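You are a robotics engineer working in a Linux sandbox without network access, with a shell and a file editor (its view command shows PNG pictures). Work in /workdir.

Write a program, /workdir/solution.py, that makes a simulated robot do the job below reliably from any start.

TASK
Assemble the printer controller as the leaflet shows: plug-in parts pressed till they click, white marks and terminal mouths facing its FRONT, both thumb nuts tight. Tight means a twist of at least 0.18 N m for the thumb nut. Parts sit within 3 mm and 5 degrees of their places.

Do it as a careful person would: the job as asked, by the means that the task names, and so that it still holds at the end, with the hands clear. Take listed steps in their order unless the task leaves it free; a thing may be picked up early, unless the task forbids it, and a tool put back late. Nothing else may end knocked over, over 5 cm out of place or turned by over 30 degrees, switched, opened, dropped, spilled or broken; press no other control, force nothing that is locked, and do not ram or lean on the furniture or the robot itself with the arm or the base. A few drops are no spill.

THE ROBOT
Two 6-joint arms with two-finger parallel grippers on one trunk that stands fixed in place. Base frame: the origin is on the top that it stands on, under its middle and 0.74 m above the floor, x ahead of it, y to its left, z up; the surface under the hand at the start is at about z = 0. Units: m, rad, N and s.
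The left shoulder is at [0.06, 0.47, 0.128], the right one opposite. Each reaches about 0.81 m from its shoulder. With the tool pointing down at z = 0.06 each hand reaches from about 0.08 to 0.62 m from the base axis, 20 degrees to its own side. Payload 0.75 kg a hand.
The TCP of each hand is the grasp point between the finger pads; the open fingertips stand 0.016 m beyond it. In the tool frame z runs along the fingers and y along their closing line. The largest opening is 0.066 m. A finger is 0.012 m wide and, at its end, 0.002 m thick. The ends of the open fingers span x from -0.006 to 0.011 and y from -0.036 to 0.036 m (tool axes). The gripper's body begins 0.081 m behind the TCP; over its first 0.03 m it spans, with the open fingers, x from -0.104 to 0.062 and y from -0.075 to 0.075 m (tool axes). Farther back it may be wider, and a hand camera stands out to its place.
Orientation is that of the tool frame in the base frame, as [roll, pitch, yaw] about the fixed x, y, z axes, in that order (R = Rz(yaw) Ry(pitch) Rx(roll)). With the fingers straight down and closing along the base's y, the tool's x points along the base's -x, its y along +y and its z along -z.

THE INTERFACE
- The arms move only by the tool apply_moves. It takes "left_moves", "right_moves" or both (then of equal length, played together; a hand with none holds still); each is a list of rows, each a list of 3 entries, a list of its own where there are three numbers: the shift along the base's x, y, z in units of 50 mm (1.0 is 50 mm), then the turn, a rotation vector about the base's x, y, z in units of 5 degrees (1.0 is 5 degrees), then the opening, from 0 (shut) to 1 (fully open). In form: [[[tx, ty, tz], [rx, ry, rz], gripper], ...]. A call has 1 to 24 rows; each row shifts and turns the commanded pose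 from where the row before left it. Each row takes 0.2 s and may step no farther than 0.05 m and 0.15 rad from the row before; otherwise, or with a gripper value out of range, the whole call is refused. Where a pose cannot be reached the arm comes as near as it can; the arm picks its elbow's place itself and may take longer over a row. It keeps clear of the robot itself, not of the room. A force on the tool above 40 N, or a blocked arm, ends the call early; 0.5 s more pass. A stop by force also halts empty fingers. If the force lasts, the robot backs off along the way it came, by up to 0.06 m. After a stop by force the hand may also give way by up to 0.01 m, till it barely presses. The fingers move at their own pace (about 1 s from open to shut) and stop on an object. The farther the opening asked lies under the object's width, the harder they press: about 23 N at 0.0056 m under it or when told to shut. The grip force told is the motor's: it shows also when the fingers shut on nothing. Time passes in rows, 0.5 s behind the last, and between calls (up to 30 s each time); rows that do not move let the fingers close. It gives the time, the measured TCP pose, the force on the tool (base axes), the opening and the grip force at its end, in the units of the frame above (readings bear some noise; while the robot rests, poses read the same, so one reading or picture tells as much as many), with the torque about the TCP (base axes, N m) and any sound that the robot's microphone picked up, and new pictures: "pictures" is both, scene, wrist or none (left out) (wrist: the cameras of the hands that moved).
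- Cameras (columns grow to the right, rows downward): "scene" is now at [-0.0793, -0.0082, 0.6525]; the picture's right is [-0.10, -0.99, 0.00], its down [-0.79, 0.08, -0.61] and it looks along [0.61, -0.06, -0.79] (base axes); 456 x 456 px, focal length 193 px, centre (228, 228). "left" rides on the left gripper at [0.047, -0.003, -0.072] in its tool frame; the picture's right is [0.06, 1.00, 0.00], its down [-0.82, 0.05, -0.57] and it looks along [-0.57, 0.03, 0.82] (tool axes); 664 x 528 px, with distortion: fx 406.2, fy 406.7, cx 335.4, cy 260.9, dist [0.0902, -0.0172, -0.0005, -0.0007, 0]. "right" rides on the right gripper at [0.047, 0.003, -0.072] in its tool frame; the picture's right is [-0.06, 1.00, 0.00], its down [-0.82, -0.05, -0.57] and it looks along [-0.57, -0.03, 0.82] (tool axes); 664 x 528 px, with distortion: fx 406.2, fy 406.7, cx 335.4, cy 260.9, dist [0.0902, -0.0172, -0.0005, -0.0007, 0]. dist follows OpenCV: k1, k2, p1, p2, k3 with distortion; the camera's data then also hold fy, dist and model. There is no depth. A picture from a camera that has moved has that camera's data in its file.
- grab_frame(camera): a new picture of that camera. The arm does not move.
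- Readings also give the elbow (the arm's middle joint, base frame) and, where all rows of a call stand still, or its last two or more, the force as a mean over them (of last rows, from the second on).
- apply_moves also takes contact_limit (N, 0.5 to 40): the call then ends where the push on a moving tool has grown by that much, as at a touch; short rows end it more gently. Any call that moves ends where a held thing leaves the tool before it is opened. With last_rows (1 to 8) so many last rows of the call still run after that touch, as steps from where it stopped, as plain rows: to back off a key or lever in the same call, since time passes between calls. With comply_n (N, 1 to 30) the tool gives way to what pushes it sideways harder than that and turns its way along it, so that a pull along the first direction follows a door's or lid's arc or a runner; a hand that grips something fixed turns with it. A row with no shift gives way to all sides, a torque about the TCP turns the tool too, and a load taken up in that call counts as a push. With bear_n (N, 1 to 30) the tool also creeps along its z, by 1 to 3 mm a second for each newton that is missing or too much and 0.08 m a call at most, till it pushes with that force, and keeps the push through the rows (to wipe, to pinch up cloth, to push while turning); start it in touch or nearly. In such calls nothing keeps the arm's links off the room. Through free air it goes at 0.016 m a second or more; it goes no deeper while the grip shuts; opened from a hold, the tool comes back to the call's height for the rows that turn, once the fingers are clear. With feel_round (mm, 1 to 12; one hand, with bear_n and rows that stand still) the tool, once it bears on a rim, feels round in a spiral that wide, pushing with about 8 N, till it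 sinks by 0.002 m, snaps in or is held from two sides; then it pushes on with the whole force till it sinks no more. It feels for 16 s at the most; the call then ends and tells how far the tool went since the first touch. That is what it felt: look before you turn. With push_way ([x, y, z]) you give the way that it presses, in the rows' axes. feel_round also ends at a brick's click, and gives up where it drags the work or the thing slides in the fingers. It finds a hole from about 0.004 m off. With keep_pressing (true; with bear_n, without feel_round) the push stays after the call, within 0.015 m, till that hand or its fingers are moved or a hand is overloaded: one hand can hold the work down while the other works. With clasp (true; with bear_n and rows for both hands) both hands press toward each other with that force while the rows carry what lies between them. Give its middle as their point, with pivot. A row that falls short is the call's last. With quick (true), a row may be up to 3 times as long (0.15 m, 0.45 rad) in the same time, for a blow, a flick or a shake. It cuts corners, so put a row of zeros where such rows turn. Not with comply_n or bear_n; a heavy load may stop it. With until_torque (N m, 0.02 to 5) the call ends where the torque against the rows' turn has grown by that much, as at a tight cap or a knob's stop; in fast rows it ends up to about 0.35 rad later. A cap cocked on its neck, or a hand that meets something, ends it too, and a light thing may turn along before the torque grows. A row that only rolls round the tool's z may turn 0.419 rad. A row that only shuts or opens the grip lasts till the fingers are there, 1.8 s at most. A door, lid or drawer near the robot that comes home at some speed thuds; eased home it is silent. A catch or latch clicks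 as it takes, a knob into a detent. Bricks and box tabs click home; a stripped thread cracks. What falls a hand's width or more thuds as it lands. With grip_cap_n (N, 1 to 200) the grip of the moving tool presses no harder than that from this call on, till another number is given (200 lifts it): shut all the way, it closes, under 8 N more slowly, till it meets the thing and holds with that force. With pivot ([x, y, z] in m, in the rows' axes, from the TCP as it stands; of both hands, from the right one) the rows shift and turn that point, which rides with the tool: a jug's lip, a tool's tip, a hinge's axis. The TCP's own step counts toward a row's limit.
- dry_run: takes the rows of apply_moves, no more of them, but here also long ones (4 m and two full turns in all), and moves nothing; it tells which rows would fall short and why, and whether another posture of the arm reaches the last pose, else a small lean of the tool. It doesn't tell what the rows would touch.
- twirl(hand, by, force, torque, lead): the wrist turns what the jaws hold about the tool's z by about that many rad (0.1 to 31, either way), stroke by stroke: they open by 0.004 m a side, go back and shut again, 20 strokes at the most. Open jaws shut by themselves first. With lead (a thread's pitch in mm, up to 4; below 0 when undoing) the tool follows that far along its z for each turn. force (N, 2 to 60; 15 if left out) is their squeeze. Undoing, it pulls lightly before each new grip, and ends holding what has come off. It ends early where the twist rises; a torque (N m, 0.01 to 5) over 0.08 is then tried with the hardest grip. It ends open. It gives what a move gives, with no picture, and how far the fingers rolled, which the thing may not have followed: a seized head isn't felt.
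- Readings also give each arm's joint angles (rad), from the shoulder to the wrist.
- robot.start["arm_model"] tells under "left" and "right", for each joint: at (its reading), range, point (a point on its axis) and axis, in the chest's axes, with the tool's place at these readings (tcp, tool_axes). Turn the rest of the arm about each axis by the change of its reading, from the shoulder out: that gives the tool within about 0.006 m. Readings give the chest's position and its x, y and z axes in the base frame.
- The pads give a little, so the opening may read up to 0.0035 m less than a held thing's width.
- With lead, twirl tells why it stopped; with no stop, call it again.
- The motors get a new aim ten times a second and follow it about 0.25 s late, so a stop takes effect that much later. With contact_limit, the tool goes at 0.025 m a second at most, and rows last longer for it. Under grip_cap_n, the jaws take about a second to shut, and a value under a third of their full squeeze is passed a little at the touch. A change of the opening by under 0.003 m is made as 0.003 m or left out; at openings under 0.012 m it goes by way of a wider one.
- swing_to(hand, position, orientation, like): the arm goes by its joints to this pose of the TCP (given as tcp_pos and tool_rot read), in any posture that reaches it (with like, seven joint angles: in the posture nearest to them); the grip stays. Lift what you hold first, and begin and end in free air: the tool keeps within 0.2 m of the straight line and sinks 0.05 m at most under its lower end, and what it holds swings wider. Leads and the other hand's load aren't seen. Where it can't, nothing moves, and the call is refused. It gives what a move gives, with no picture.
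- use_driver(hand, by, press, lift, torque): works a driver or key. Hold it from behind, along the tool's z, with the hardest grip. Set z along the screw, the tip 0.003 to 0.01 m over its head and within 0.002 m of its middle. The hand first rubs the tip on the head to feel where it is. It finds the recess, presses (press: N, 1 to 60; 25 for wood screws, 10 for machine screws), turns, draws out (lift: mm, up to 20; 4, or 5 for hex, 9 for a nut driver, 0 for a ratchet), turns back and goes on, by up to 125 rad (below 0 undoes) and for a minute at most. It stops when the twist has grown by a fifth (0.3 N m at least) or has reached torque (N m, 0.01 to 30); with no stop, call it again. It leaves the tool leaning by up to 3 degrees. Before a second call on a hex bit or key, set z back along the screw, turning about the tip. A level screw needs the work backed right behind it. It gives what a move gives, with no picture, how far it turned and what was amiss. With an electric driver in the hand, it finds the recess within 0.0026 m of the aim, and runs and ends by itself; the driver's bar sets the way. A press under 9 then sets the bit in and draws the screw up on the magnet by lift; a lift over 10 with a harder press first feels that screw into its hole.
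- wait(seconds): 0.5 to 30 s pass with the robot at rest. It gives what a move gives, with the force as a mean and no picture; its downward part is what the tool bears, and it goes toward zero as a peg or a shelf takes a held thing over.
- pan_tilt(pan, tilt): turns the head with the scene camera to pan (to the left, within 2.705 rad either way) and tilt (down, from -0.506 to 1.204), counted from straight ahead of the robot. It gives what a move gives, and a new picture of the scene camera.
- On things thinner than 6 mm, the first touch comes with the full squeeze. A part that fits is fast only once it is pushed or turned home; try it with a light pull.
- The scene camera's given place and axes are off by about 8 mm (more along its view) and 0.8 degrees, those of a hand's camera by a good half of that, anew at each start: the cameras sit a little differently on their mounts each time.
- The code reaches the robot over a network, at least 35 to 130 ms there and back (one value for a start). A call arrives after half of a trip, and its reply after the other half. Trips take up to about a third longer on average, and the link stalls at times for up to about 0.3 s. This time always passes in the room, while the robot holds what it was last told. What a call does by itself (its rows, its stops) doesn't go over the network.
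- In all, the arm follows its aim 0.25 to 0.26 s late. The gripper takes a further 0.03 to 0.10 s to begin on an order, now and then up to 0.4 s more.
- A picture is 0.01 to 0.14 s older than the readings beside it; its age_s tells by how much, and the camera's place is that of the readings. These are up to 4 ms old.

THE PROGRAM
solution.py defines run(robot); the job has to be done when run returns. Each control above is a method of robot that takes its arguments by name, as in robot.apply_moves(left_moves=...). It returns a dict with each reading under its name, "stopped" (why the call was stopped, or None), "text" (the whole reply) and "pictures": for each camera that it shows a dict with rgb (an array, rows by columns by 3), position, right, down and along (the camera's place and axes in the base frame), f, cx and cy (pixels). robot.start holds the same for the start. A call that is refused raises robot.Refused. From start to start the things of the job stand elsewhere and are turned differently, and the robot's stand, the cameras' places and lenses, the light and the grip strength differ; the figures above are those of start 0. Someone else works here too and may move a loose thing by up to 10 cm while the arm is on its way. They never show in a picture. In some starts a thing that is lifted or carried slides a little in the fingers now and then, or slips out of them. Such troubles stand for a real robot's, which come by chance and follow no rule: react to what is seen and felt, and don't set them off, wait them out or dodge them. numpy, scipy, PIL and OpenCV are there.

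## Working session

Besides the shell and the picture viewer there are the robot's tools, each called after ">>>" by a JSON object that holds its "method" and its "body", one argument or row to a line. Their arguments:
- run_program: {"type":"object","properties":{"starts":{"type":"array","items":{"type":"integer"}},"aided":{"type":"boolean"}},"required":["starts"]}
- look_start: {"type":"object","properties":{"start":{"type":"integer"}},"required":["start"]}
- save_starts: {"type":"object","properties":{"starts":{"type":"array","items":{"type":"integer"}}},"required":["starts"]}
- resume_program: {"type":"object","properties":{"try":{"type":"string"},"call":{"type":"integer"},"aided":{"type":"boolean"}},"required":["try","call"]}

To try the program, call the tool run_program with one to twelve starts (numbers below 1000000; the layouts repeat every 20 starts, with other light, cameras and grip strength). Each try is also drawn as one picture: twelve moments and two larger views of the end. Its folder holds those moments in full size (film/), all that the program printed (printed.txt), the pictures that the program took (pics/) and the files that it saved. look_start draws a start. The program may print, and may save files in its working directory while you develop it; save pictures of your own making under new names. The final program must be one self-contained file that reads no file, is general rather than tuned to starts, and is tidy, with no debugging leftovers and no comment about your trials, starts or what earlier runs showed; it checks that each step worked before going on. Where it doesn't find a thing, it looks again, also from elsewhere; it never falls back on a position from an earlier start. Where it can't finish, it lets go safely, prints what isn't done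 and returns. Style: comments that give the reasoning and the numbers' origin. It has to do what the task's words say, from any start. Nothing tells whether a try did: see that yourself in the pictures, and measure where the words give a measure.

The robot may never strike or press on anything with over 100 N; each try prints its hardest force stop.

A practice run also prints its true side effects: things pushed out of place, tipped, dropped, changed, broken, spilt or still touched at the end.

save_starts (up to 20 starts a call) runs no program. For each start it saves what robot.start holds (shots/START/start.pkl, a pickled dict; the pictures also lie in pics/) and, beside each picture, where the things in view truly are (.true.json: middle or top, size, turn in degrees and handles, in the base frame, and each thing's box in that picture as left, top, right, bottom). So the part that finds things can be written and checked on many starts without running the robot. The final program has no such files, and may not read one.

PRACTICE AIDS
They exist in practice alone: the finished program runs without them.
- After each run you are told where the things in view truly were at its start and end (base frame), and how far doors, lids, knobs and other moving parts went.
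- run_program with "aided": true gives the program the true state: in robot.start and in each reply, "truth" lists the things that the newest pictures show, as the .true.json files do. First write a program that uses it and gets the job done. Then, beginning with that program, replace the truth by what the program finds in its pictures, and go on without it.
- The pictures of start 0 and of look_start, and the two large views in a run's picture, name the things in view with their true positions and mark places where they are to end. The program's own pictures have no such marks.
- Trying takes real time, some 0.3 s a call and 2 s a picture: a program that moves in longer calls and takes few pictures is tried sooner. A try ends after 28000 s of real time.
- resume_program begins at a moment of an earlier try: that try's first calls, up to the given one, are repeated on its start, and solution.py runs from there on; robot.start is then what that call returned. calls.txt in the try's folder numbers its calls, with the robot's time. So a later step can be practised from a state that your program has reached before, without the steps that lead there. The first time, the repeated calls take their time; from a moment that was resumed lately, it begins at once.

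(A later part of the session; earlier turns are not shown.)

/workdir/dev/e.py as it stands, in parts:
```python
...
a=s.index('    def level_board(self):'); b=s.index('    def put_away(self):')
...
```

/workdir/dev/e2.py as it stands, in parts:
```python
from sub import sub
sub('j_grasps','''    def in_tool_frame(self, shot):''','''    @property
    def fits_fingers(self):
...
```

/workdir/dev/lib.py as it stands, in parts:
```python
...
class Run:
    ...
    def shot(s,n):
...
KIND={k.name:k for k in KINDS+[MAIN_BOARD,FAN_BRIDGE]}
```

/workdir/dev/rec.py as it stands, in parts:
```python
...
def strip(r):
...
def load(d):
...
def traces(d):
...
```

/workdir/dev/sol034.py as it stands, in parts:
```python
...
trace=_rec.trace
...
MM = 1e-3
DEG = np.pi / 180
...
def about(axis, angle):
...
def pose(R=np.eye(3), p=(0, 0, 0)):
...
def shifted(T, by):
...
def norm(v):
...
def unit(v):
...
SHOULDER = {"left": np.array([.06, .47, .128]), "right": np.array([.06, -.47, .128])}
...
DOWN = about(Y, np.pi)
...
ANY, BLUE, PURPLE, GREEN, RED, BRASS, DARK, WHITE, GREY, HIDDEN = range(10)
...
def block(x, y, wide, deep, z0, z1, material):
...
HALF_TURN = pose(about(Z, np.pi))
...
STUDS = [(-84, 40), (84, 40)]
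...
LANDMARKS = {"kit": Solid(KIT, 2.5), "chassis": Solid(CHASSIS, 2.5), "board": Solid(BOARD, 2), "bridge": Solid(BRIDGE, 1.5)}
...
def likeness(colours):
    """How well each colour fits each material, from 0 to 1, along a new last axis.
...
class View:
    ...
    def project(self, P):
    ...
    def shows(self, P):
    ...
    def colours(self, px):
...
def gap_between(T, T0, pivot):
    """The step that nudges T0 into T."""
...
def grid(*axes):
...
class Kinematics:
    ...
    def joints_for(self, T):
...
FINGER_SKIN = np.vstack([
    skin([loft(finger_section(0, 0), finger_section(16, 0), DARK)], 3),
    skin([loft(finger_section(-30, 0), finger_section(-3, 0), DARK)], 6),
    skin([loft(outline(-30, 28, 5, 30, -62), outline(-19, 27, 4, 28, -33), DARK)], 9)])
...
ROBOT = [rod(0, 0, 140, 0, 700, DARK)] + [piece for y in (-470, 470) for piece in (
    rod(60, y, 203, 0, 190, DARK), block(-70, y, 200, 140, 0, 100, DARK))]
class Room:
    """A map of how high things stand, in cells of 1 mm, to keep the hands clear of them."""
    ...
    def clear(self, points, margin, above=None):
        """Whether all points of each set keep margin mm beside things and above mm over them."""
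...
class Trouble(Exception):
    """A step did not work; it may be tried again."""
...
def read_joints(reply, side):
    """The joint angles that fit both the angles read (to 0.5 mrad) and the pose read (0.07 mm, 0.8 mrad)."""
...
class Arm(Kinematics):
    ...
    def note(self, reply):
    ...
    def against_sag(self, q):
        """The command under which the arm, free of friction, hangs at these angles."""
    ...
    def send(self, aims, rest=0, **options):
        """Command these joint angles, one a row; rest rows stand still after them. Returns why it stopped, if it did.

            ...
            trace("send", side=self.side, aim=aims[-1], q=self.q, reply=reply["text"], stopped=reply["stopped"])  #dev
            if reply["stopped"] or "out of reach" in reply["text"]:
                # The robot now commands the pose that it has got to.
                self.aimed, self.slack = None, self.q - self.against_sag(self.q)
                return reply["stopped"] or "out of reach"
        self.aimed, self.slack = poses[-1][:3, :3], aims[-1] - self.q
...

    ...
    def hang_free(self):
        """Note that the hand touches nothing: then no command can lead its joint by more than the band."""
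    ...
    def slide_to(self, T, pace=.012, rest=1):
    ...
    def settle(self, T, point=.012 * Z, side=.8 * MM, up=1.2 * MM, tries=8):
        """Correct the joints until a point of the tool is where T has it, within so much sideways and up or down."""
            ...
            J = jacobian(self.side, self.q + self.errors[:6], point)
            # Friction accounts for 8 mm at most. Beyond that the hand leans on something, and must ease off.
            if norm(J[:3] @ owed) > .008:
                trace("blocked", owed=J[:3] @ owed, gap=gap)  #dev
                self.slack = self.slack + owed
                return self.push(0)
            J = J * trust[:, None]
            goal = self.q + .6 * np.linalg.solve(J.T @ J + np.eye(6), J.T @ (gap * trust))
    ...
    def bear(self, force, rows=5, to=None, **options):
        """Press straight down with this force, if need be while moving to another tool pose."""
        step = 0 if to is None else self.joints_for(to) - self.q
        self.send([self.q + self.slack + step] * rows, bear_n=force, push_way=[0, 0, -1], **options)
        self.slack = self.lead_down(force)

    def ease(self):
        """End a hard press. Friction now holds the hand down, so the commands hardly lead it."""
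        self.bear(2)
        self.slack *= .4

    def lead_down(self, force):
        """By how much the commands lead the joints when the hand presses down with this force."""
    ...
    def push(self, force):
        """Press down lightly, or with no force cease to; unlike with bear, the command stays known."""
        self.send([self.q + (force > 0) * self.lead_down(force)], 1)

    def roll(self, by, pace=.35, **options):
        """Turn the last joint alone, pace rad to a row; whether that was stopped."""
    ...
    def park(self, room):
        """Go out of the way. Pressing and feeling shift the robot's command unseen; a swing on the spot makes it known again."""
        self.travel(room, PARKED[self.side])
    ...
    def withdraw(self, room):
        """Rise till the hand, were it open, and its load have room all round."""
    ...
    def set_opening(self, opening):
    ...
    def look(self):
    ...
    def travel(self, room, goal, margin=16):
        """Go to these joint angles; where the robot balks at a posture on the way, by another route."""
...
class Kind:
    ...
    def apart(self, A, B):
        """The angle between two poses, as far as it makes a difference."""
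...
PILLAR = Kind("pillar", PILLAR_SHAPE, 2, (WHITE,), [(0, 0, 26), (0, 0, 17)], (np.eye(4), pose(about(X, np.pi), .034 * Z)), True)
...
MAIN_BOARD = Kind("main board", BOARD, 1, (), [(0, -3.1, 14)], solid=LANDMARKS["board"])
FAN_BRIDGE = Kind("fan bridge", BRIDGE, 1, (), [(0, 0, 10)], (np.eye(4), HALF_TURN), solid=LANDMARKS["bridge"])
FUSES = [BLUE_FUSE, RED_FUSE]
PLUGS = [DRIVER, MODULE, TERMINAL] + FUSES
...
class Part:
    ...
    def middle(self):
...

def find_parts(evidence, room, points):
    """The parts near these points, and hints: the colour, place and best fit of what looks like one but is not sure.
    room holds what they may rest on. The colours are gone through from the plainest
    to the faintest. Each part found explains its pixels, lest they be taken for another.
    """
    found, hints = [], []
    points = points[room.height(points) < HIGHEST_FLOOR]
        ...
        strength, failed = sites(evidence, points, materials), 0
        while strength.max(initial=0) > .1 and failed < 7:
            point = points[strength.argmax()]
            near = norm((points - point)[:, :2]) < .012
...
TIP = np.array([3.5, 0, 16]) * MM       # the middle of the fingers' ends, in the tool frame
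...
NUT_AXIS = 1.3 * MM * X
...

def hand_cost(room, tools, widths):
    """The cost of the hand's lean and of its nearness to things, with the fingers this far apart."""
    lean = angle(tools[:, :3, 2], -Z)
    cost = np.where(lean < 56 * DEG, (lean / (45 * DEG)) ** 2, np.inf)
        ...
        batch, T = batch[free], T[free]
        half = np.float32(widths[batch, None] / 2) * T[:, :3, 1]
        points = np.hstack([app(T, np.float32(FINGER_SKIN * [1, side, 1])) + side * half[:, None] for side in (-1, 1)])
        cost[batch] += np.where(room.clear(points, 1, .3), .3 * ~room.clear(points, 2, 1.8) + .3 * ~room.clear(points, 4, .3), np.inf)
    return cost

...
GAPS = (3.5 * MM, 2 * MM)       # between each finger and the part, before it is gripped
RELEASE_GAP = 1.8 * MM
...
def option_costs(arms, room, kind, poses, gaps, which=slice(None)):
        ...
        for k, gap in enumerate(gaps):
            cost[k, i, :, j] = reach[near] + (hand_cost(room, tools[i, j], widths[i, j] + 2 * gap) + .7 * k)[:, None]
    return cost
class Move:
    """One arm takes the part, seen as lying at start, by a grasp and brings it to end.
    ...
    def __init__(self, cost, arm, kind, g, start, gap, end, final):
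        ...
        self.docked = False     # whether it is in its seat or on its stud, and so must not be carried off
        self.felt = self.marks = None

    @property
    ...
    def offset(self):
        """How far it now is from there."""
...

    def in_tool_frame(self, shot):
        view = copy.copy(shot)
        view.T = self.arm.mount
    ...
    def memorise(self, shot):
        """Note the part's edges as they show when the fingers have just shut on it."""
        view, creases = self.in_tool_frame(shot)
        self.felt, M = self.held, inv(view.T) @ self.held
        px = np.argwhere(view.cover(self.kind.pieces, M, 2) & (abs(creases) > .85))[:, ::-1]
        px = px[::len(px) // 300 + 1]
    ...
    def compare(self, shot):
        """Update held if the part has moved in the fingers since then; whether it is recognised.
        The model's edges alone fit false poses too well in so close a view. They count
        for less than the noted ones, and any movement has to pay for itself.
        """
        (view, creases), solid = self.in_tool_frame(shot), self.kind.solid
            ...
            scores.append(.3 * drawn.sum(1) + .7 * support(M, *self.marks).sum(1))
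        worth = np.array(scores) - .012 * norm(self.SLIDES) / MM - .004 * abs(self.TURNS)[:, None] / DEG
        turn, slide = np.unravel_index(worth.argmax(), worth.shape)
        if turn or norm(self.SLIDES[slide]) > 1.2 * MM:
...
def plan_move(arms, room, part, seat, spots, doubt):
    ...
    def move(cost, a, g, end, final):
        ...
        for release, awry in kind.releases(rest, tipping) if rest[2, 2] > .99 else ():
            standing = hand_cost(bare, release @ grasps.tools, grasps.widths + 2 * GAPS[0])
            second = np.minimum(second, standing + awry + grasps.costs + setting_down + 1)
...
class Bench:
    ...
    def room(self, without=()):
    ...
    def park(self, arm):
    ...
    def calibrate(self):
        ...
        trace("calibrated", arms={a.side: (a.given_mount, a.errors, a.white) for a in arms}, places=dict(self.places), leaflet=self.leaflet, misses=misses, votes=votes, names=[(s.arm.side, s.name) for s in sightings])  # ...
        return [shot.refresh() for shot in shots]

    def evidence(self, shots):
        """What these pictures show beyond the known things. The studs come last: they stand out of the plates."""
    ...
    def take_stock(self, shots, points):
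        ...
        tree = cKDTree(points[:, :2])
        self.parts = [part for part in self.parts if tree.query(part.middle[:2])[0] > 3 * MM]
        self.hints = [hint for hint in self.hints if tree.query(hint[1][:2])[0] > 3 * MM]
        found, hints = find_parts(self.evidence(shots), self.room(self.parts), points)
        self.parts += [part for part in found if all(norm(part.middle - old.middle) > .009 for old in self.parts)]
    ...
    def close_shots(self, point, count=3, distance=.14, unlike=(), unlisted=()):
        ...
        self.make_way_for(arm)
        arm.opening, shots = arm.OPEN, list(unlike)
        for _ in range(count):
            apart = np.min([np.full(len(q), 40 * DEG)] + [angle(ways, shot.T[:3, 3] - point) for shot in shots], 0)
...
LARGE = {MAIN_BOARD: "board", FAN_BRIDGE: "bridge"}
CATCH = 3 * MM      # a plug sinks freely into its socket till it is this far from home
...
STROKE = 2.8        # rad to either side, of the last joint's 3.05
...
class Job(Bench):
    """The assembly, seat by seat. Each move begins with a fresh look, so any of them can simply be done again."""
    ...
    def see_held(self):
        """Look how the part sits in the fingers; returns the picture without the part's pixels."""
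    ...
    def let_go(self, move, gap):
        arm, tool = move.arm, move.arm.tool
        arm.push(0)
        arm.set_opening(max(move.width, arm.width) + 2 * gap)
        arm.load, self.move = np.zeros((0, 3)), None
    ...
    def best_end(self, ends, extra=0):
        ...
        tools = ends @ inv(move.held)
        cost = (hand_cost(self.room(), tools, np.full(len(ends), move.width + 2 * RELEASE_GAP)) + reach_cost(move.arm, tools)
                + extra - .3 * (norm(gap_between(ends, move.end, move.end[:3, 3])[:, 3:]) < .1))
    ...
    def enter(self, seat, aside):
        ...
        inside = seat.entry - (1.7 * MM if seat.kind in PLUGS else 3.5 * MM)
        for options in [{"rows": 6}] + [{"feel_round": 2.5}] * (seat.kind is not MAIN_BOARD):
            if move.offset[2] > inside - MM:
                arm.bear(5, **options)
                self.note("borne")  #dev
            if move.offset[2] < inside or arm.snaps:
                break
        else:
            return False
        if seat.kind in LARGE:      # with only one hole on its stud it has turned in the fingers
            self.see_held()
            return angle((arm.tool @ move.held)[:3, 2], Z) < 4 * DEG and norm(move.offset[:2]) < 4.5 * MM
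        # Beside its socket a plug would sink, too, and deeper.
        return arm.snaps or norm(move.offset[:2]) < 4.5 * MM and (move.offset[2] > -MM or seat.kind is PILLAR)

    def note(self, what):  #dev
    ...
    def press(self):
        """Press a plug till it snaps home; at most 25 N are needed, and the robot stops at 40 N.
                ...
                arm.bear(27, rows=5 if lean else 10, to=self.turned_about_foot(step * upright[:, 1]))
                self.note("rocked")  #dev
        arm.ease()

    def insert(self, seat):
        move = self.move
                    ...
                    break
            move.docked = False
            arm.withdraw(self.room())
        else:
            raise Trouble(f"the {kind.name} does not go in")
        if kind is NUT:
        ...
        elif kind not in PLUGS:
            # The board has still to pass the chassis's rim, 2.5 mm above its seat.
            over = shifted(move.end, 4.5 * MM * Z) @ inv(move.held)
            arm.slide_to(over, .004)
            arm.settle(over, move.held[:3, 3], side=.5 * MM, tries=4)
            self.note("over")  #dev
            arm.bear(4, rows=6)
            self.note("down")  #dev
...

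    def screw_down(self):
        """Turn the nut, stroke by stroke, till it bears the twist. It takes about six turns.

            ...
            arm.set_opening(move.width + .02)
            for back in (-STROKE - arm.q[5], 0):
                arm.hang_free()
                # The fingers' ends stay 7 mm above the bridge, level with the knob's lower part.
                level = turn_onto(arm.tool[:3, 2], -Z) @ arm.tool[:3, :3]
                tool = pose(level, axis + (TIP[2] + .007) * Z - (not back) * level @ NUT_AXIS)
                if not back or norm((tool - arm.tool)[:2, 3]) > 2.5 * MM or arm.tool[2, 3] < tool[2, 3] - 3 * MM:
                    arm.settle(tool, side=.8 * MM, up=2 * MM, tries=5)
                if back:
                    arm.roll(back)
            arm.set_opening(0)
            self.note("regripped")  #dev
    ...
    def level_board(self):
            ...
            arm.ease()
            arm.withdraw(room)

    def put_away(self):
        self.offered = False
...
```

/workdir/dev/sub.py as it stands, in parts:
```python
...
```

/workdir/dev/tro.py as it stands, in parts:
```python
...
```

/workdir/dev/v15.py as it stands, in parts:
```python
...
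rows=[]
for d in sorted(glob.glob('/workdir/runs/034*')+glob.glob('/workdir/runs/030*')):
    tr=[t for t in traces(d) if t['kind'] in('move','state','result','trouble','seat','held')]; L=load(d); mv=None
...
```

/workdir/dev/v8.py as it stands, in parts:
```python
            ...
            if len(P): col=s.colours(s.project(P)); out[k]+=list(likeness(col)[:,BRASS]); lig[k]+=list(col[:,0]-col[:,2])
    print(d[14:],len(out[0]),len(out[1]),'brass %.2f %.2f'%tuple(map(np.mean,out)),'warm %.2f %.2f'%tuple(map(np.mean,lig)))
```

```bash
cd /workdir/dev; cat mk.py; cat x4.py; cat > x7.py <<'E'
from_text=lambda t:' '.join(l for l in t.splitlines() if l.startswith(('stopped','heard','the ','after','After')))[:170]
def run(robot):
    job=Job(robot); a=job.left
    unknown = Room([(ROBOT, np.eye(4)), ([block(350, 0, 500, 900, 0, 80, DARK)], np.eye(4))])
    a.park(unknown); a.set_opening(0.01)
    def show(w):
        r=a.reply; print(w,'t%.1f'%r['clock'],np.round(np.array(r['left_tcp_pos'])/MM,1),'F',r['left_wrist_force'],'slack',np.round(a.slack*1000).astype(int),from_text(r['text']))
    def relax():
        down=a.joints_for(shifted(a.tool,-.002*Z))-a.q
        a.send([a.q+a.slack+down*k for k in (1,2,3,4)],contact_limit=.5); show(' stop')
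        a.push(0); show(' zero')
    T=pose(about(X,-25*DEG)@DOWN,(.14,.0,.1)); a.travel(Room([]),a.joints_for(T)); show('over'); relax()
    for k in range(3):
        a.slide_to(shifted(T,-.075*Z),.006); show('low')
        a.bear(5,rows=12); show('borne')
        if k==1: a.bear(28,rows=12)
        else: a.bear(5,feel_round=2.5)
        show('felt')
        if k<2: relax()
        else: a.push(0); show(' zero')
        U=shifted(a.tool,.008*Z); a.slide_to(U,.003); show('up 8'); print('   miss',np.round(gap_between(U,a.tool,U[:3,3])[:3]/MM,1))
        a.slide_to(T)
E
python mk.py x7.py
```

```text
"mk.py [exp.py]: solution.py = src + recording (+ experiment);  mk.py final: without the dev lines"
import glob,sys
s=''.join(open(f).read() for f in sorted(glob.glob('/workdir/src/*.py')))
if sys.argv[1:]==['final']: s=''.join(l for l in s.splitlines(True) if not l.rstrip().endswith('#dev'))
else:
    s="import os,sys; os.environ['OMP_NUM_THREADS']=os.environ['OPENBLAS_NUM_THREADS']='1'; sys.path.insert(0,'/workdir/dev')\nimport rec as _rec\ntrace=_rec.trace\n"+s
    for f in sys.argv[1:]: s+='\n\n'+open('/workdir/dev/'+f).read()
    s+='\n\n_run=run\ndef run(robot): cv2.setNumThreads(1); _run(_rec.Rec(robot))\n'
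open('/workdir/solution.py','w').write(s); compile(s,'s','exec'); print(len(s.splitlines()),'lines')
def run(robot):
    practise(robot,range(18),True,4600,1000)
2616 lines
```

>>> {"method": "run_program", "body": {
  "starts": [0],
  "aided": true
}}

```text
start 0: the program ran to its end; ended at 88 s after 26 calls; force stops 1, the hardest at 48 N; side effects: none; picture: runs/036_start0/film.png
truly, at the start (base frame, m): controller chassis middle [0.402, -0.023, 0.042], turned -84.0 degrees; main board middle [0.278, 0.2, 0.031], turned -90.0 degrees; bridge pillar middle [0.475, -0.21, 0.026], turned -94.0 degrees; bridge pillar middle [0.329, -0.163, 0.026], turned 176.0 degrees; fan bridge middle [0.425, 0.2, 0.027], turned -90.0 degrees; motor driver middle [0.4, -0.249, 0.02], turned 33.0 degrees; motor driver middle [0.366, -0.165, 0.02], turned 71.0 degrees; motor driver middle [0.37, -0.297, 0.022], turned -90.0 degrees; motor driver middle [0.297, -0.415, 0.02], turned 73.0 degrees; motor driver middle [0.322, -0.288, 0.021], turned -130.0 degrees; network module middle [0.305, -0.225, 0.021], turned -90.0 degrees; flat fuse middle [0.487, -0.336, 0.012], turned 27.0 degrees; flat fuse middle [0.466, -0.276, 0.012], turned 138.0 degrees; terminal block middle [0.138, -0.182, 0.007], turned 163.0 degrees; terminal block middle [0.128, -0.32, 0.007], turned -104.0 degrees; terminal block middle [0.236, -0.292, 0.016], turned 83.0 degrees
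truly, at the end (base frame, m): controller chassis middle [0.402, -0.023, 0.042], turned -84.0 degrees; main board middle [0.278, 0.2, 0.031], turned -90.0 degrees; bridge pillar middle [0.475, -0.21, 0.026], turned -94.0 degrees; bridge pillar middle [0.329, -0.163, 0.026], turned 176.0 degrees; fan bridge middle [0.425, 0.2, 0.027], turned -90.0 degrees; motor driver middle [0.4, -0.249, 0.02], turned 33.0 degrees; motor driver middle [0.366, -0.165, 0.02], turned 71.0 degrees; motor driver middle [0.37, -0.297, 0.022], turned -90.0 degrees; motor driver middle [0.297, -0.415, 0.02], turned 73.0 degrees; motor driver middle [0.322, -0.288, 0.021], turned -130.0 degrees; network module middle [0.305, -0.225, 0.021], turned -90.0 degrees; flat fuse middle [0.487, -0.336, 0.012], turned 27.0 degrees; flat fuse middle [0.466, -0.276, 0.012], turned 138.0 degrees; terminal block middle [0.138, -0.182, 0.007], turned 163.0 degrees; terminal block middle [0.128, -0.32, 0.007], turned -104.0 degrees; terminal block middle [0.236, -0.292, 0.016], turned 83.0 degrees
over t12.4 [139.    2.9 104. ] F [-1.8, 7.7, -0.1] slack [-2  8 -4  0 -1 -2] 
 stop t13.4 [139.5   1.3 103. ] F [-0.2, 4.0, -0.9] slack [ 0 19  9  0  0  0] stopped in row 3 (left hand): the force on the tool changed by as much as was asked; the commanded pose now lies on the row's line, as far along as the tool got
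 zero t14.4 [139.8  -0.8 107.3] F [-0.6, 1.0, -6.0] slack [ 0  1 12  2 -9  4] 
low t18.8 [139.9  -5.7  38.9] F [-0.5, -0.6, 3.9] slack [ 0  9  4  0 -1  2] 
borne t21.7 [140.1  -5.5  21.8] F [-0.2, 1.4, 2.6] slack [  0  26  11 -12 -25  14] 
felt t38.9 [142.6  -3.7  21.7] F [-7.0, 15.3, 13.1] slack [  0  26  11 -15 -24  17] the left tool went since the first touch: [0.0022, 0.0019, -0.0001]
 stop t40.0 [142.4  -3.7  21.8] F [0.6, 1.0, 1.5] slack [ 0 19  9  0  0  0] stopped in row 2 (left hand): the force on the tool changed by as much as was asked; the commanded pose now lies on the row's line, as far along as the tool got
 zero t40.9 [142.3  -5.7  24.1] F [0.8, -2.2, -5.3] slack [ 0  1  7  5 -5 -5] 
up 8 t42.5 [143.4  -9.6  38.9] F [0.1, -0.4, -6.5] slack [ 0 -5 -1  1  1 -2] 
   miss [-1.1  4.1 -6.7]
low t48.8 [140.2  -3.7  30.9] F [0.4, -1.0, 3.0] slack [-1  9  4 -1 -1  2] 
borne t51.7 [140.   -3.5  21.9] F [-0.2, 6.3, 13.4] slack [  0  26  11 -10 -25  13] 
felt t53.0 [140.1  -3.3  21.9] F [0.4, 3.6, 3.2] slack [   0  105   41  -57 -132   64] stopped in row 4 (left hand): the force on the tool passed its limit at 48 N (the readings are from after the stop); the commanded pose is now the measured one
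 stop t54.0 [140.1  -3.4  22. ] F [-0.6, -2.2, -0.6] slack [ 0 19  9  0  0  0] stopped in row 2 (left hand): the force on the tool changed by as much as was asked; the commanded pose now lies on the row's line, as far along as the tool got
 zero t55.0 [140.9  -5.   23.6] F [0.2, -0.6, -5.6] slack [ 0  0  5 -3  0  2] 
up 8 t56.6 [141.2 -10.1  38.3] F [0.2, -0.1, -6.3] slack [ 0 -6  0  1  1 -2] 
   miss [-0.4  5.2 -6.6]
low t62.9 [139.9  -3.6  31.2] F [0.2, -1.7, 3.9] slack [ 1  9  4  0 -1  1] 
borne t65.8 [140.   -3.1  21.9] F [-0.3, 3.7, 13.1] slack [  0  26  11 -11 -25  13] 
felt t82.6 [140.2   2.2  21.5] F [-3.9, 6.9, 11.6] slack [  0  26  11 -14 -25  16] the left tool went since the first touch: [-0.0001, 0.0054, -0.0003]
 zero t83.6 [140.7   3.9  21.7] F [-3.1, -2.4, -0.4] slack [ -2   0   7 -10 -24   2] 
up 8 t85.1 [146.8   9.6  26.1] F [0.3, -1.7, -6.3] slack [-2 -8 -2  0 -1 -2] 
   miss [-6.1 -5.6  3.7]
```

```bash
cd /workdir/dev; cat > v17.py <<'E'
from lib import *
from tv import said
import collections,re
G=collections.defaultdict(list)
for d in sorted(glob.glob('/workdir/runs/034*')+glob.glob('/workdir/runs/030*')):
    L=load(d); S=[t for t in traces(d) if t['kind']=='send']
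    for p,t in zip(S,S[1:]):
        r=L[t['n']]; s=t['side']; F=np.array(r[s+'_wrist_force']); rad=unit((np.array(r[s+'_tcp_pos'])-SHOULDER[s])*[1,1,0]); F=[F@rad,F@np.cross(Z,rad),F[2]]
        if t['stopped']: G[re.sub(r'[\d.]+','#',t['stopped']).split(': ')[1][:40]+'|'+t['reply'].split('the commanded pose')[-1][:18]].append(F)
        elif 'out of reach' in t['reply']: G['reach'].append(F)
        elif p['side']==s and norm(t['q']-p['q'])>.05:
            dq=t['q'][1]-p['q'][1]
            if abs(dq)>.02 and norm(t['q']-p['q'])<.3: G['free '+('down' if dq>0 else 'up')].append(F)
for k,v in G.items(): print(len(v),k,np.mean(v,0).round(1),np.std(v,0).round(1))
E
python v17.py
```

```text
870 free down [-1.6 -0.1  3.2] [5.3 0.9 3.3]
1524 free up [ 2.3 -0.  -4.6] [4.7 0.8 5.5]
57 it sank and bears again, or is held from| is now the measur [-0.2 -0.3  1. ] [6.9 0.7 2.5]
9 reach [ 0.4 -0.   1.4] [8.9 0.8 4.3]
33 the force on the tool passed its limit a| is now the measur [-7.5  0.6 -2.2] [9.  1.  3.3]
33 the torque grew by the amount asked; the| is now the measur [1.7 0.3 0.7] [2.5 0.6 1.4]
2 the held thing left the tool; the comman| is now the measur [-2.4  0.3  0.1] [0.8 1.  1. ]
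```

```bash
cd /workdir/dev; python tv.py 034_start33 1380 1490 | cut -c1-170 | grep -v "level"; echo; python tv.py 034_start33 980 1230 | cut -c1-190 | grep  "seat\|move\|trouble\|gripped\|result\|stock"; python tro.py 034 2>/dev/null | grep -i "missed" | head -20
```

```text
1391 move fan bridge left final cost 0.0 tilt 0 lean 0/0 w 40.0 gap 3.5 tip [0 0 6] y [0 1 0] z [ 0.  0. -1.]
1395 before [-1.5 0.3 0.2 | 0 0 -0] a 0.94 n 346 
1400 gripped 42.9 of 40.0 [-0.3  0.  -0.5]
1403 trouble the fingers missed the fan bridge
1418 move fan bridge left final cost 0.0 tilt 1 lean 1/0 w 40.0 gap 3.5 tip [0 0 6] y [0 1 0] z [ 0.  0. -1.]
1421 before [-0.0 -1.6 -1.2 | 0 0 -0] a 0.95 n 377 
1426 gripped 42.9 of 40.0 [-0.3 -0.  -1.5]
1429 trouble the fingers missed the fan bridge
1442 move fan bridge left final cost 0.0 tilt 1 lean 1/0 w 40.0 gap 3.5 tip [0 0 6] y [-1  0  0] z [ 0.  0. -1.]
1445 before [-0.5 0.5 -0.2 | -0 0 -0] a 0.91 n 458 
1454 gripped 39.1 of 40.0 [ 1.2 -0.   1.4]
1457 held [-0.0 -0.2 0.3 | 0 -0 -0] a 0.74 n 292 w 39.1 near 0.64
1461 held [0.2 -0.2 0.1 | 0 0 -0] a 0.78 n 305 w 39.1 near 0.53
1466 held [0.1 -0.3 0.1 | 0 -0 -0] a 0.90 n 297 w 39.1 near 0.52
1473 hover [-0.4 -0.1 18.6 | 0 -0 0] stops so far: 1, the hardest at 40 N
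1475 borne [-1.2 -0.3 1.0 | -0 1 0] stops so far: 1, the hardest at 40 N
1476 held [0.1 -0.2 0.1 | 0 -0 -0] a 0.90 n 282 w 39.1 near 0.53
1480 blocked ('owed', array([ 0.  ,  0.  , -0.01])) ('gap', array([ 0.  ,  0.  , -0.01,  0.  ,  0.  , -0.  ]))
1481 over [-0.9 -0.6 15.2 | -0 0 0] stops so far: 1, the hardest at 40 N
1482 down [-1.7 -0.3 10.0 | -0 0 0] stops so far: 1, the hardest at 40 N
1489 result [-1.2 -0.5 -0.2 | -0 -0 0] a 0.71 col 0
1490 ckpt 16 3107.1
1490 seat 16 thumb nut

981 gripped 16.7 of 17.5 [ 0.1 -0.   0.1]
1007 stock 3 
1067 stock 25 thum 393,-323,9 t0 w0.67 a0.72 l0.6; thum 393,-263,9 t0 w0.44 a0.72 l0.7; pill 401,-202,9 t0 w0.85 a0.92 l1.0; pill 393,-157,9 t0 w0.63 a0.83 l1.0
1073 stock 3 
1084 stock 3 
1103 stock 7 
1110 stock 3 
1154 stock 18 term 316,325,16 t90 w0.85 a0.63 l0.2
1161 stock 3 
1167 stock 3 term 317,326,15 t90 w0.81 a0.55 l0.2
1174 stock 6 term 317,325,17 t90 w0.79 a0.51 l0.3
1181 stock 3 term 316,326,16 t90 w0.87 a0.57 l0.3
1181 move terminal block left via cost 4.2 tilt 90 lean 52/38 w 17.5 gap 3.5 tip [ 0 -1 10] y [1 0 0] z [ 0.   0.6 -0.8]
1190 gripped 16.7 of 17.5 [-0.3  0.  -0.3]
1208 stock 3 term 301,230,10 t0 w0.65 a0.53 l0.3
1215 stock 6 term 300,230,10 t4 w0.60 a0.56 l0.4
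1215 move terminal block left final cost 0.1 tilt 4 lean 6/7 w 17.5 gap 3.5 tip [ 0 -2 10] y [-1  0  0] z [-0.  -0.1 -1. ]
1227 gripped 16.7 of 17.5 [-0.  -0.  -0.9]
    15 fingers missed fan bridge [1378, 1403, 1429] 
    16 fingers missed thumb nut [1382, 1424, 1457] 
    7 fingers missed blue fuse [804] 
    17 fingers missed thumb nut [1478] 
```

```bash
cd /workdir/dev; cat > e.py <<'E'
from sub import sub
# ---- arm
sub('h_arm','''                # The robot now commands the pose that it has got to.
                self.aimed, self.slack = None, self.q - self.against_sag(self.q)
''','''                # The robot now commands the pose that it has got to, and the hand barely presses.
                self.aimed, self.slack = fk(self.side, self.q)[:3, :3], np.zeros(6)
''')
sub('h_arm','''            # Friction accounts for 8 mm at most. Beyond that the hand leans on something, and must ease off.
            if norm(J[:3] @ owed) > .008:
                trace("blocked", owed=J[:3] @ owed, gap=gap)  #dev
                self.slack = self.slack + owed
                return self.push(0)
''','''            # Friction accounts for 8 mm at most, upward for thrice that. Beyond it the hand leans on something.
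            lead = J[:3] @ owed
            if norm(lead / [1, 1, 3 if lead[2] > 0 else 1]) > .008:
                trace("blocked", owed=lead, gap=gap)  #dev
                return self.relax()
''')
sub('h_arm','''        """Press straight down with this force, if need be while moving to another tool pose."""
        step = 0 if to is None else self.joints_for(to) - self.q
        self.send([self.q + self.slack + step] * rows, bear_n=force, push_way=[0, 0, -1], **options)
        self.slack = self.lead_down(force)

    def ease(self):
        """End a hard press. Friction now holds the hand down, so the commands hardly lead it."""
        self.bear(2)
        self.slack *= .4
''','''        """Press straight down with this force, if need be while moving to another tool pose; whether that was stopped."""
        step = 0 if to is None else self.joints_for(to) - self.q
        stop = self.send([self.q + self.slack + step] * rows, bear_n=force, push_way=[0, 0, -1], **options)
        if not stop:
            self.slack = self.lead_down(force)
        return stop

    def relax(self):
        """Cease to press, sideways too, lest the hand spring aside when it comes free.

        Bearing and feeling shift the robot's command unseen. A stop, here at the least touch, puts it back on the hand.
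        """
        if not self.reply.get("stopped"):
            down = self.joints_for(shifted(self.tool, -2 * MM * Z)) - self.q
            self.send(self.q + self.slack + np.arange(1, 5)[:, None] * down, contact_limit=.5)
''')
sub('h_arm','''        """Press down lightly, or with no force cease to; unlike with bear, the command stays known."""
        self.send([self.q + (force > 0) * self.lead_down(force)], 1)
''','''        """Press down lightly; unlike with bear, the command stays known."""
        self.send([self.q + self.lead_down(force)], 1)
''')
sub('h_arm','''        """Go out of the way. Pressing and feeling shift the robot's command unseen; a swing on the spot makes it known again."""''',
'''        """Go out of the way; a swing on the spot then makes the robot's command known exactly."""''')
# ---- grasps
sub('j_grasps','''def hand_cost(room, tools, widths):
    """The cost of the hand's lean and of its nearness to things, with the fingers this far apart."""
''','''def hand_cost(room, tools, widths, gap=0.):
    """The cost of the hand's lean and of its nearness to things, with the fingers at these widths or a gap beyond."""
''')
sub('j_grasps','''        half = np.float32(widths[batch, None] / 2) * T[:, :3, 1]
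        points = np.hstack([app(T, np.float32(FINGER_SKIN * [1, side, 1])) + side * half[:, None] for side in (-1, 1)])
        cost[batch] += np.where(room.clear(points, 1, .3), .3 * ~room.clear(points, 2, 1.8) + .3 * ~room.clear(points, 4, .3), np.inf)
''','''        shut = np.hstack([app(T, np.float32(FINGER_SKIN * [1, side, 1])) for side in (-1, 1)])
        outward = np.repeat(np.float32([-1, 1]), len(FINGER_SKIN))[:, None] * T[:, None, :3, 1]
        holding = shut + np.float32(widths[batch, None, None] / 2) * outward
        wide = holding + np.float32(gap) * outward
        free = room.clear(wide, 1, .3) & room.clear(holding, 1, .3)     # nothing else may come between them
        cost[batch] += np.where(free, .3 * ~room.clear(wide, 2, 1.8) + .3 * ~room.clear(wide, 4, .3), np.inf)
''')
sub('j_grasps','widths[i, j] + 2 * gap)','widths[i, j], gap)')
sub('j_grasps','grasps.widths + 2 * GAPS[0])','grasps.widths, GAPS[0])')
sub('j_grasps','''    def in_tool_frame(self, shot):
''','''    def rests_at(self, height):
        """Touch tells that the part is no higher than this. A slide away from the camera hardly shows in its picture."""
        down = -max(self.offset[2] - height, 0) * self.arm.tool[2, :3]
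        self.held, self.felt = shifted(self.held, down), shifted(self.felt, down)

    def in_tool_frame(self, shot):
''')
sub('j_grasps','''        self.felt = self.marks = None
''','''        self.felt = self.marks = self.downs = None
''')
sub('j_grasps','''        self.felt, M = self.held, inv(view.T) @ self.held
''','''        self.felt, self.downs, M = self.held, [-self.arm.tool[2, :3]], inv(view.T) @ self.held
''')
sub('j_grasps','''        for less than the noted ones, and any movement has to pay for itself.
''','''        for less than the noted ones, and any movement has to pay for itself, the more so
        if it is not the way that the part's weight has pulled since the last look.
''')
sub('j_grasps','''        worth = np.array(scores) - .012 * norm(self.SLIDES) / MM - .004 * abs(self.TURNS)[:, None] / DEG
''','''        self.downs = [self.downs[-1], -self.arm.tool[2, :3]]
        astray = np.min([norm(self.SLIDES - np.maximum(self.SLIDES @ down, 0)[:, None] * down)
                         for down in unit(np.array(self.downs) * [1, 0, 1])], 0)
        worth = np.array(scores) - (.012 * norm(self.SLIDES) + .03 * astray) / MM - .004 * abs(self.TURNS)[:, None] / DEG
''')
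# ---- parts
sub('i_parts','[(0, 0, 10)], (np.eye(4), HALF_TURN), solid=LANDMARKS["bridge"])','[(0, 0, 12)], (np.eye(4), HALF_TURN), solid=LANDMARKS["bridge"])')
sub('i_parts','def find_parts(evidence, room, points):','def find_parts(evidence, room, points, expected):')
sub('i_parts','''    to the faintest. Each part found explains its pixels, lest they be taken for another.
''','''    to the faintest. Each part found explains its pixels, lest they be taken for another.
    Where one is expected, it is sought however little of its colour shows.
''')
sub('i_parts','''        while strength.max(initial=0) > .1 and failed < 7:
''','''        least = .04 if colour == BLUE else .1       # the module's blue rim is only 2 mm wide
        for part in expected:
            if part.kind in kinds and len(points):
                k = norm(points - part.middle).argmin()
                strength[k] = max(strength[k], 1.5 * least)
        while strength.max(initial=0) > least and failed < 7:
''')
sub('k_bench','''        self.parts = [part for part in self.parts if tree.query(part.middle[:2])[0] > 3 * MM]
''','''        known = [part for part in self.parts if tree.query(part.middle[:2])[0] <= 3 * MM]
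        self.parts = [part for part in self.parts if part not in known]
''')
sub('k_bench','self.room(self.parts), points)','self.room(self.parts), points, known)')
sub('k_bench','''        arm.opening, shots = arm.OPEN, list(unlike)
''','''        arm.withdraw(room)
        arm.opening, shots = arm.OPEN, list(unlike)
''')
sub('k_bench','''        return [shot.refresh() for shot in shots]

''','''        shots, chassis = [shot.refresh() for shot in shots], self.places["chassis"]
        self.places["chassis"] = max(chassis, chassis @ HALF_TURN, key=lambda T: brass_at_studs(shots, T))
        return shots

''')
open('/workdir/src/f_calibration.py','a').write('''

def brass_at_studs(shots, chassis):
    """How much brass shows round the studs' feet, were the chassis at this pose: little else tells its back from its front."""
    round_foot = grid(*[np.arange(-14, 15, 2)] * 2, [13])
    points = app(chassis, np.vstack([round_foot + [*stud, 0] for stud in STUDS]) * MM)
    seen = [(shot, app(inv(shot.T), points)) for shot in shots]
    return likeness(np.vstack([shot.colours(shot.project(P[shot.shows(P)])) for shot, P in seen]))[:, BRASS].mean()
''')
# ---- job
sub('m_job','''        arm, tool = move.arm, move.arm.tool
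        arm.push(0)
''','''        arm, tool = move.arm, move.arm.tool
        arm.relax()
''')
sub('m_job','''        hand_cost(self.room(), tools, np.full(len(ends), move.width + 2 * RELEASE_GAP))'''.strip(),'hand_cost(self.room(), tools, np.full(len(ends), move.width), RELEASE_GAP)')
sub('m_job','''        for options in [{"rows": 6}] + [{"feel_round": 2.5}] * (seat.kind is not MAIN_BOARD):
            if move.offset[2] > inside - MM:
                arm.bear(5, **options)
                self.note("borne")  #dev
            if move.offset[2] < inside or arm.snaps:
                break
        else:
            return False
        if seat.kind in LARGE:      # with only one hole on its stud it has turned in the fingers
            self.see_held()
            return angle((arm.tool @ move.held)[:3, 2], Z) < 4 * DEG and norm(move.offset[:2]) < 4.5 * MM
        # Beside its socket a plug would sink, too, and deeper.
        return arm.snaps or norm(move.offset[:2]) < 4.5 * MM and (move.offset[2] > -MM or seat.kind is PILLAR)
''','''        if move.offset[2] > inside - MM or seat.kind in FUSES:
            arm.bear(5, rows=6)
            self.note("borne")  #dev
            move.rests_at(seat.entry)
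        # A fuse shows too little between the fingers for its height alone to be trusted.
        if (move.offset[2] > inside or seat.kind in FUSES) and not arm.snaps and seat.kind is not MAIN_BOARD:
            touch = move.offset[2]
            caught = arm.bear(5, feel_round=2.5)
            self.note("borne")  #dev
            if seat.kind in PLUGS and (caught or move.offset[2] < touch - .8 * MM):
                move.rests_at(CATCH)
            # Beside its socket a plug sinks, too, but by the whole height of the rim.
            if seat.kind in PLUGS and not arm.snaps and move.offset[2] < touch - 6.2 * MM:
                return False
        if seat.kind in PLUGS:
            return arm.snaps or -1.5 * MM < move.offset[2] < inside and norm(move.offset[:2]) < 5.5 * MM
        if move.offset[2] < inside and seat.kind in LARGE:      # with only one hole on its stud it has turned in the fingers
            self.see_held()
            if angle((arm.tool @ move.held)[:3, 2], Z) > 4 * DEG:
                return False
        return move.offset[2] < inside and norm(move.offset[:2]) < 4.5 * MM
''')
sub('m_job','''                self.note("rocked")  #dev
        arm.ease()
''','''                self.note("rocked")  #dev
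        arm.bear(2)
''')
sub('m_job','''            move.docked = False
            arm.withdraw(self.room())
''','''            move.docked = False
            arm.relax()
            arm.withdraw(self.room())
''')
sub('m_job','''            # The board has still to pass the chassis's rim, 2.5 mm above its seat.
            over = shifted(move.end, 4.5 * MM * Z) @ inv(move.held)
            arm.slide_to(over, .004)
            arm.settle(over, move.held[:3, 3], side=.5 * MM, tries=4)
            self.note("over")  #dev
''','''            if move.offset[2] > 8 * MM:
                # The board has still to pass the chassis's rim, 2.5 mm above its seat.
                over = shifted(move.end, 4.5 * MM * Z) @ inv(move.held)
                arm.relax()
                arm.slide_to(over, .004)
                arm.settle(over, move.held[:3, 3], side=.5 * MM, tries=4)
                self.note("over")  #dev
''')
sub('m_job','''            for back in (-STROKE - arm.q[5], 0):
                arm.hang_free()
                # The fingers' ends stay 7 mm above the bridge, level with the knob's lower part.
                level = turn_onto(arm.tool[:3, 2], -Z) @ arm.tool[:3, :3]
                tool = pose(level, axis + (TIP[2] + .007) * Z - (not back) * level @ NUT_AXIS)
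                if not back or norm((tool - arm.tool)[:2, 3]) > 2.5 * MM or arm.tool[2, 3] < tool[2, 3] - 3 * MM:
                    arm.settle(tool, side=.8 * MM, up=2 * MM, tries=5)
                if back:
                    arm.roll(back)
''','''            arm.hang_free()
            arm.settle(self.over_nut(axis, .012), side=2.5 * MM, up=4 * MM)
            if app(arm.tool, TIP)[2] < axis[2] + 4 * MM:
                raise Trouble("the fingers do not come clear of the fan bridge")
            arm.roll(-STROKE - arm.q[5])
            arm.hang_free()
            # The fingers' ends go level with the knob's lower part.
            arm.settle(self.over_nut(axis, .007) @ pose(p=-NUT_AXIS), up=2 * MM, tries=6)
''')
sub('m_job','''    def screw_down(self):
''','''    def over_nut(self, axis, height):
        """The tool upright on this axis and turned as it now is, with the fingers' ends this high above the bridge."""
        tool = self.move.arm.tool
        return pose(turn_onto(tool[:3, 2], -Z) @ tool[:3, :3], axis + (TIP[2] + height) * Z)

    def screw_down(self):
''')
sub('m_job','''            arm.ease()
            arm.withdraw(room)
''','''            arm.relax()
            arm.withdraw(room)
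''')
E
python e.py; grep -n "ease\|push(0" ../src/*.py; grep -n "def shifted" -A4 ../src/a_math.py; cat > v18.py <<'E'
"replay compare with the present code: v18.py run[:from-to]"
from t6 import *
import lib
got=[]
lib.trace=lambda kind,**kw: got.append(kw) if kind=='held' else None
def replay(d,lo=0,hi=1e9,all_=False):
    R=Run(d); arms=as_arms(R); m=None
    for i,t in enumerate(R.tr):
        if t['kind']=='move': mv=t; m=None
        if not lo<=t['n']<=hi: continue
        if t['kind']=='gripped':
            nx=[u for u in R.tr[i+1:] if u['kind'] in('held','move')][:1]
            if not nx or nx[0]['kind']!='held': continue
            a=arms[mv['side']]; m=Move.__new__(Move); m.arm,m.kind,m.held=a,KIND[mv['name']],nx[0]['T0']; a.q=read_joints(R.L[t['n']],a.side); m.memorise(R.shot(t['n'])); h0=m.held
        if t['kind']=='held' and m:
            a.q=read_joints(R.L[t['n']],a.side); a.width=t['width']; m.compare(R.shot(t['n'])); g=got[-1]
            old,new=((app(T,m.kind.middle)-app(h0,m.kind.middle))[[0,2]]/MM for T in (t['T'],g['T']))
            if all_ or norm(old-new)>1: print(d[-11:],t['n'],m.kind.name[:6],'g',(-a.tool[2,[0,2]]).round(1),'old',old.round(1),'%.2f %.2f'%(t['near'],t['agreed']),'new',new.round(1),'%.2f %.2f'%(g['near'],g['agreed']),flush=True)
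for d in sys.argv[1:]:
    for e in sorted(glob.glob('/workdir/runs/'+d+'*')): replay(e)
E
(python v18.py 034_start3 034_start40 > /tmp/a.txt 2>&1 & python v18.py 034_start43 034_start47 034_start5 > /tmp/b.txt 2>&1 & wait); cat /tmp/a.txt /tmp/b.txt | cut -c1-130
```

```text
../src/d_view.py:98:    def creases(self):
../src/d_view.py:124:    crease = (material[0] == material[1]) & (material[0] != ANY) & (material[0] < DARK)
../src/d_view.py:125:    gate[crease] = .4 * np.minimum(first[crease, :-4], first[crease, 4:])
../src/d_view.py:174:            # A crease within one material may well be too faint to see; it counts only where it shows.
../src/h_arm.py:178:        """Cease to press, sideways too, lest the hand spring aside when it comes free.
../src/i_parts.py:67:    def releases(self, rest, tipping):
../src/j_grasps.py:134:        return view, view.creases()
../src/j_grasps.py:138:        view, creases = self.in_tool_frame(shot)
../src/j_grasps.py:140:        px = np.argwhere(view.cover(self.kind.pieces, M, 2) & (abs(creases) > .85))[:, ::-1]
../src/j_grasps.py:144:        self.marks = app(inv(M), view.rays(px) * depth[:, None]), view.at(creases, px)
../src/j_grasps.py:153:        (view, creases), solid = self.in_tool_frame(shot), self.kind.solid
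../src/j_grasps.py:157:            return np.maximum((view.at(creases, px) * np.conj(edges)).real, 0) / (len(edges) + 10)
../src/j_grasps.py:224:        for release, awry in kind.releases(rest, tipping) if rest[2, 2] > .99 else ():
../src/j_grasps.py:225:            standing = hand_cost(bare, release @ grasps.tools, grasps.widths, GAPS[0])
../src/j_grasps.py:233:        for release, awry in kind.releases(rest, tipping):
../src/j_grasps.py:234:            some, cost = via(release, take, GAPS[0])
../src/j_grasps.py:239:                    best = move(cost[k, a, g], a, some[g], places[k] @ release, False)
../src/m_job.py:183:        rests = [(release, 1 - tipping + tilt) for rest, tipping in move.kind.rests for release, tilt in move.kind.releases(rest, tipping)]
47:def shifted(T, by):
48-    return pose(p=by) @ T
49-
50-
51-def flat(x, y, z, yaw):
034_start33 339 motor  g [0.1 1. ] old [-1.3  1.7] 0.54 0.70 new [-0.6  0.3] 0.49 0.84
034_start33 346 motor  g [0.1 1. ] old [-1.4  1.8] 0.52 0.64 new [-0.3 -0.1] 0.48 0.65
034_start38 551 red fu g [-0.7  0.7] old [-1.  -1.7] 0.47 0.76 new [-2.5  1.8] 0.47 0.77
034_start38 559 red fu g [-0.7  0.7] old [-1.  -1.7] 0.49 0.71 new [-2.5  1.8] 0.48 0.77
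034_start38 569 red fu g [-0.7  0.7] old [-0.7 -1.5] 0.40 0.50 new [-2.3  1.8] 0.39 0.61
034_start38 573 red fu g [-0.7  0.7] old [-1.  -1.7] 0.48 0.76 new [-2.5  1.8] 0.48 0.82
034_start38 580 red fu g [-0.7  0.7] old [-0.3 -0.8] 0.47 0.55 new [-2.1  1.9] 0.45 0.42
034_start38 595 red fu g [0.1 1. ] old [-0.4 -0.9] 0.46 0.83 new [-2.2  1.8] 0.50 0.74
034_start38 628 red fu g [-0.6  0.8] old [ 2.2 -2.1] 0.39 0.64 new [1.2 0.3] 0.31 0.54
034_start38 637 red fu g [-0.6  0.8] old [ 2.2 -2.1] 0.52 0.65 new [0.6 1.8] 0.45 0.72
034_start38 647 red fu g [-0.6  0.8] old [ 2.2 -2.1] 0.38 0.69 new [0.6 1.8] 0.37 0.62
034_start38 657 red fu g [-0.6  0.8] old [ 2.2 -2.1] 0.47 0.69 new [0.6 1.8] 0.47 0.81
034_start38 669 red fu g [-0.6  0.8] old [ 2.2 -2.1] 0.36 0.67 new [0.5 1.7] 0.37 0.77
034_start38 811 blue f g [0.1 1. ] old [2.1 1.9] 0.47 0.86 new [-0.2  7.1] 0.49 0.53
034_start38 946 blue f g [-0.5  0.9] old [ 0.9 -2.6] 0.39 0.62 new [-0.2 -0.1] 0.35 0.78
034_start38 950 blue f g [-0.5  0.9] old [ 0.9 -2.5] 0.37 0.50 new [-0.2 -0.1] 0.39 0.88
034_start38 966 blue f g [-0.5  0.9] old [ 0.9 -2.5] 0.32 0.62 new [-0.2 -0.1] 0.32 0.67
034_start38 981 blue f g [0.1 1. ] old [ 1.1 -6.5] 0.37 0.00 new [-0.4 -0.2] 0.35 1.00
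034_start38 1499 pillar g [0.3 1. ] old [-1.9  1.6] 0.30 0.35 new [-0.2 -0.1] 0.26 0.14
034_start38 1507 pillar g [0.3 1. ] old [-2.1  1.2] 0.31 0.38 new [-0.4 -0.4] 0.28 0.29
034_start40 887 networ g [-0.2  1. ] old [ 0.7 -1.6] 0.65 0.60 new [-0.1  0. ] 0.62 0.67
034_start40 893 networ g [-0.2  1. ] old [ 0.6 -1.4] 0.67 0.67 new [-0. -0.] 0.63 0.69
034_start40 902 networ g [-0.3  1. ] old [ 0.6 -1.6] 0.59 0.65 new [-0.1 -0.2] 0.56 0.61
034_start40 911 networ g [-0.3  1. ] old [ 0.5 -1.3] 0.64 0.68 new [-0.2 -0.1] 0.65 0.74
034_start40 919 networ g [-0.3  1. ] old [ 0.5 -1.3] 0.63 0.68 new [-0.1 -0.1] 0.64 0.70
034_start40 927 networ g [-0.3  1. ] old [ 0.8 -1.8] 0.62 0.59 new [-0.1 -0. ] 0.61 0.72
034_start51 752 blue f g [-0.7  0.7] old [ 1.1 -1.5] 0.59 0.88 new [0.5 0.1] 0.56 0.87
034_start51 759 blue f g [-0.7  0.7] old [ 1.1 -1.5] 0.59 0.62 new [0.5 0.1] 0.59 0.56
034_start51 771 blue f g [-0.7  0.7] old [ 1.4 -1.3] 0.62 0.58 new [0.2 2.2] 0.65 0.68
034_start51 776 blue f g [-0.7  0.7] old [ 1.4 -1.4] 0.60 0.51 new [0.1 2. ] 0.60 0.46
034_start51 1113 blue f g [-0.1  1. ] old [-1.   1.9] 0.56 0.75 new [-0.2 -0.1] 0.53 0.78
034_start52 707 main b g [-0.3  1. ] old [-0.9 -0.6] 0.34 0.63 new [-1.7  1. ] 0.31 0.45
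034_start52 712 main b g [-0.3  1. ] old [-1.4 -0.4] 0.31 0.59 new [-1.8  0.6] 0.30 0.54
034_start52 725 main b g [-0.4  0.9] old [-2.4 -0.2] 0.28 0.45 new [-3.   0.9] 0.30 0.41
034_start54 548 blue f g [-0.6  0.8] old [ 1.5 -3. ] 0.47 0.34 new [ 0.8 -0. ] 0.45 0.30
034_start54 558 blue f g [-0.6  0.8] old [-2.5 -4.9] 0.53 0.79 new [ 0.9 -0. ] 0.41 0.20
034_start54 568 blue f g [-0.5  0.9] old [-3.6 -2. ] 0.59 0.56 new [1.1 0.1] 0.43 0.32
034_start54 1145 pillar g [0.3 1. ] old [-0.6 -1.3] 0.24 0.50 new [-0.4 -0.2] 0.21 0.27
034_start54 1151 pillar g [0.3 1. ] old [-0.3 -1.6] 0.22 0.48 new [0.2 0.1] 0.21 0.29
034_start54 1152 pillar g [0.3 1. ] old [-0.3 -1.6] 0.23 0.50 new [0.1 0.1] 0.22 0.27
034_start59 739 networ g [-0.1  1. ] old [ 0.6 -1.6] 0.51 0.75 new [ 0.1 -0.1] 0.48 0.74
```

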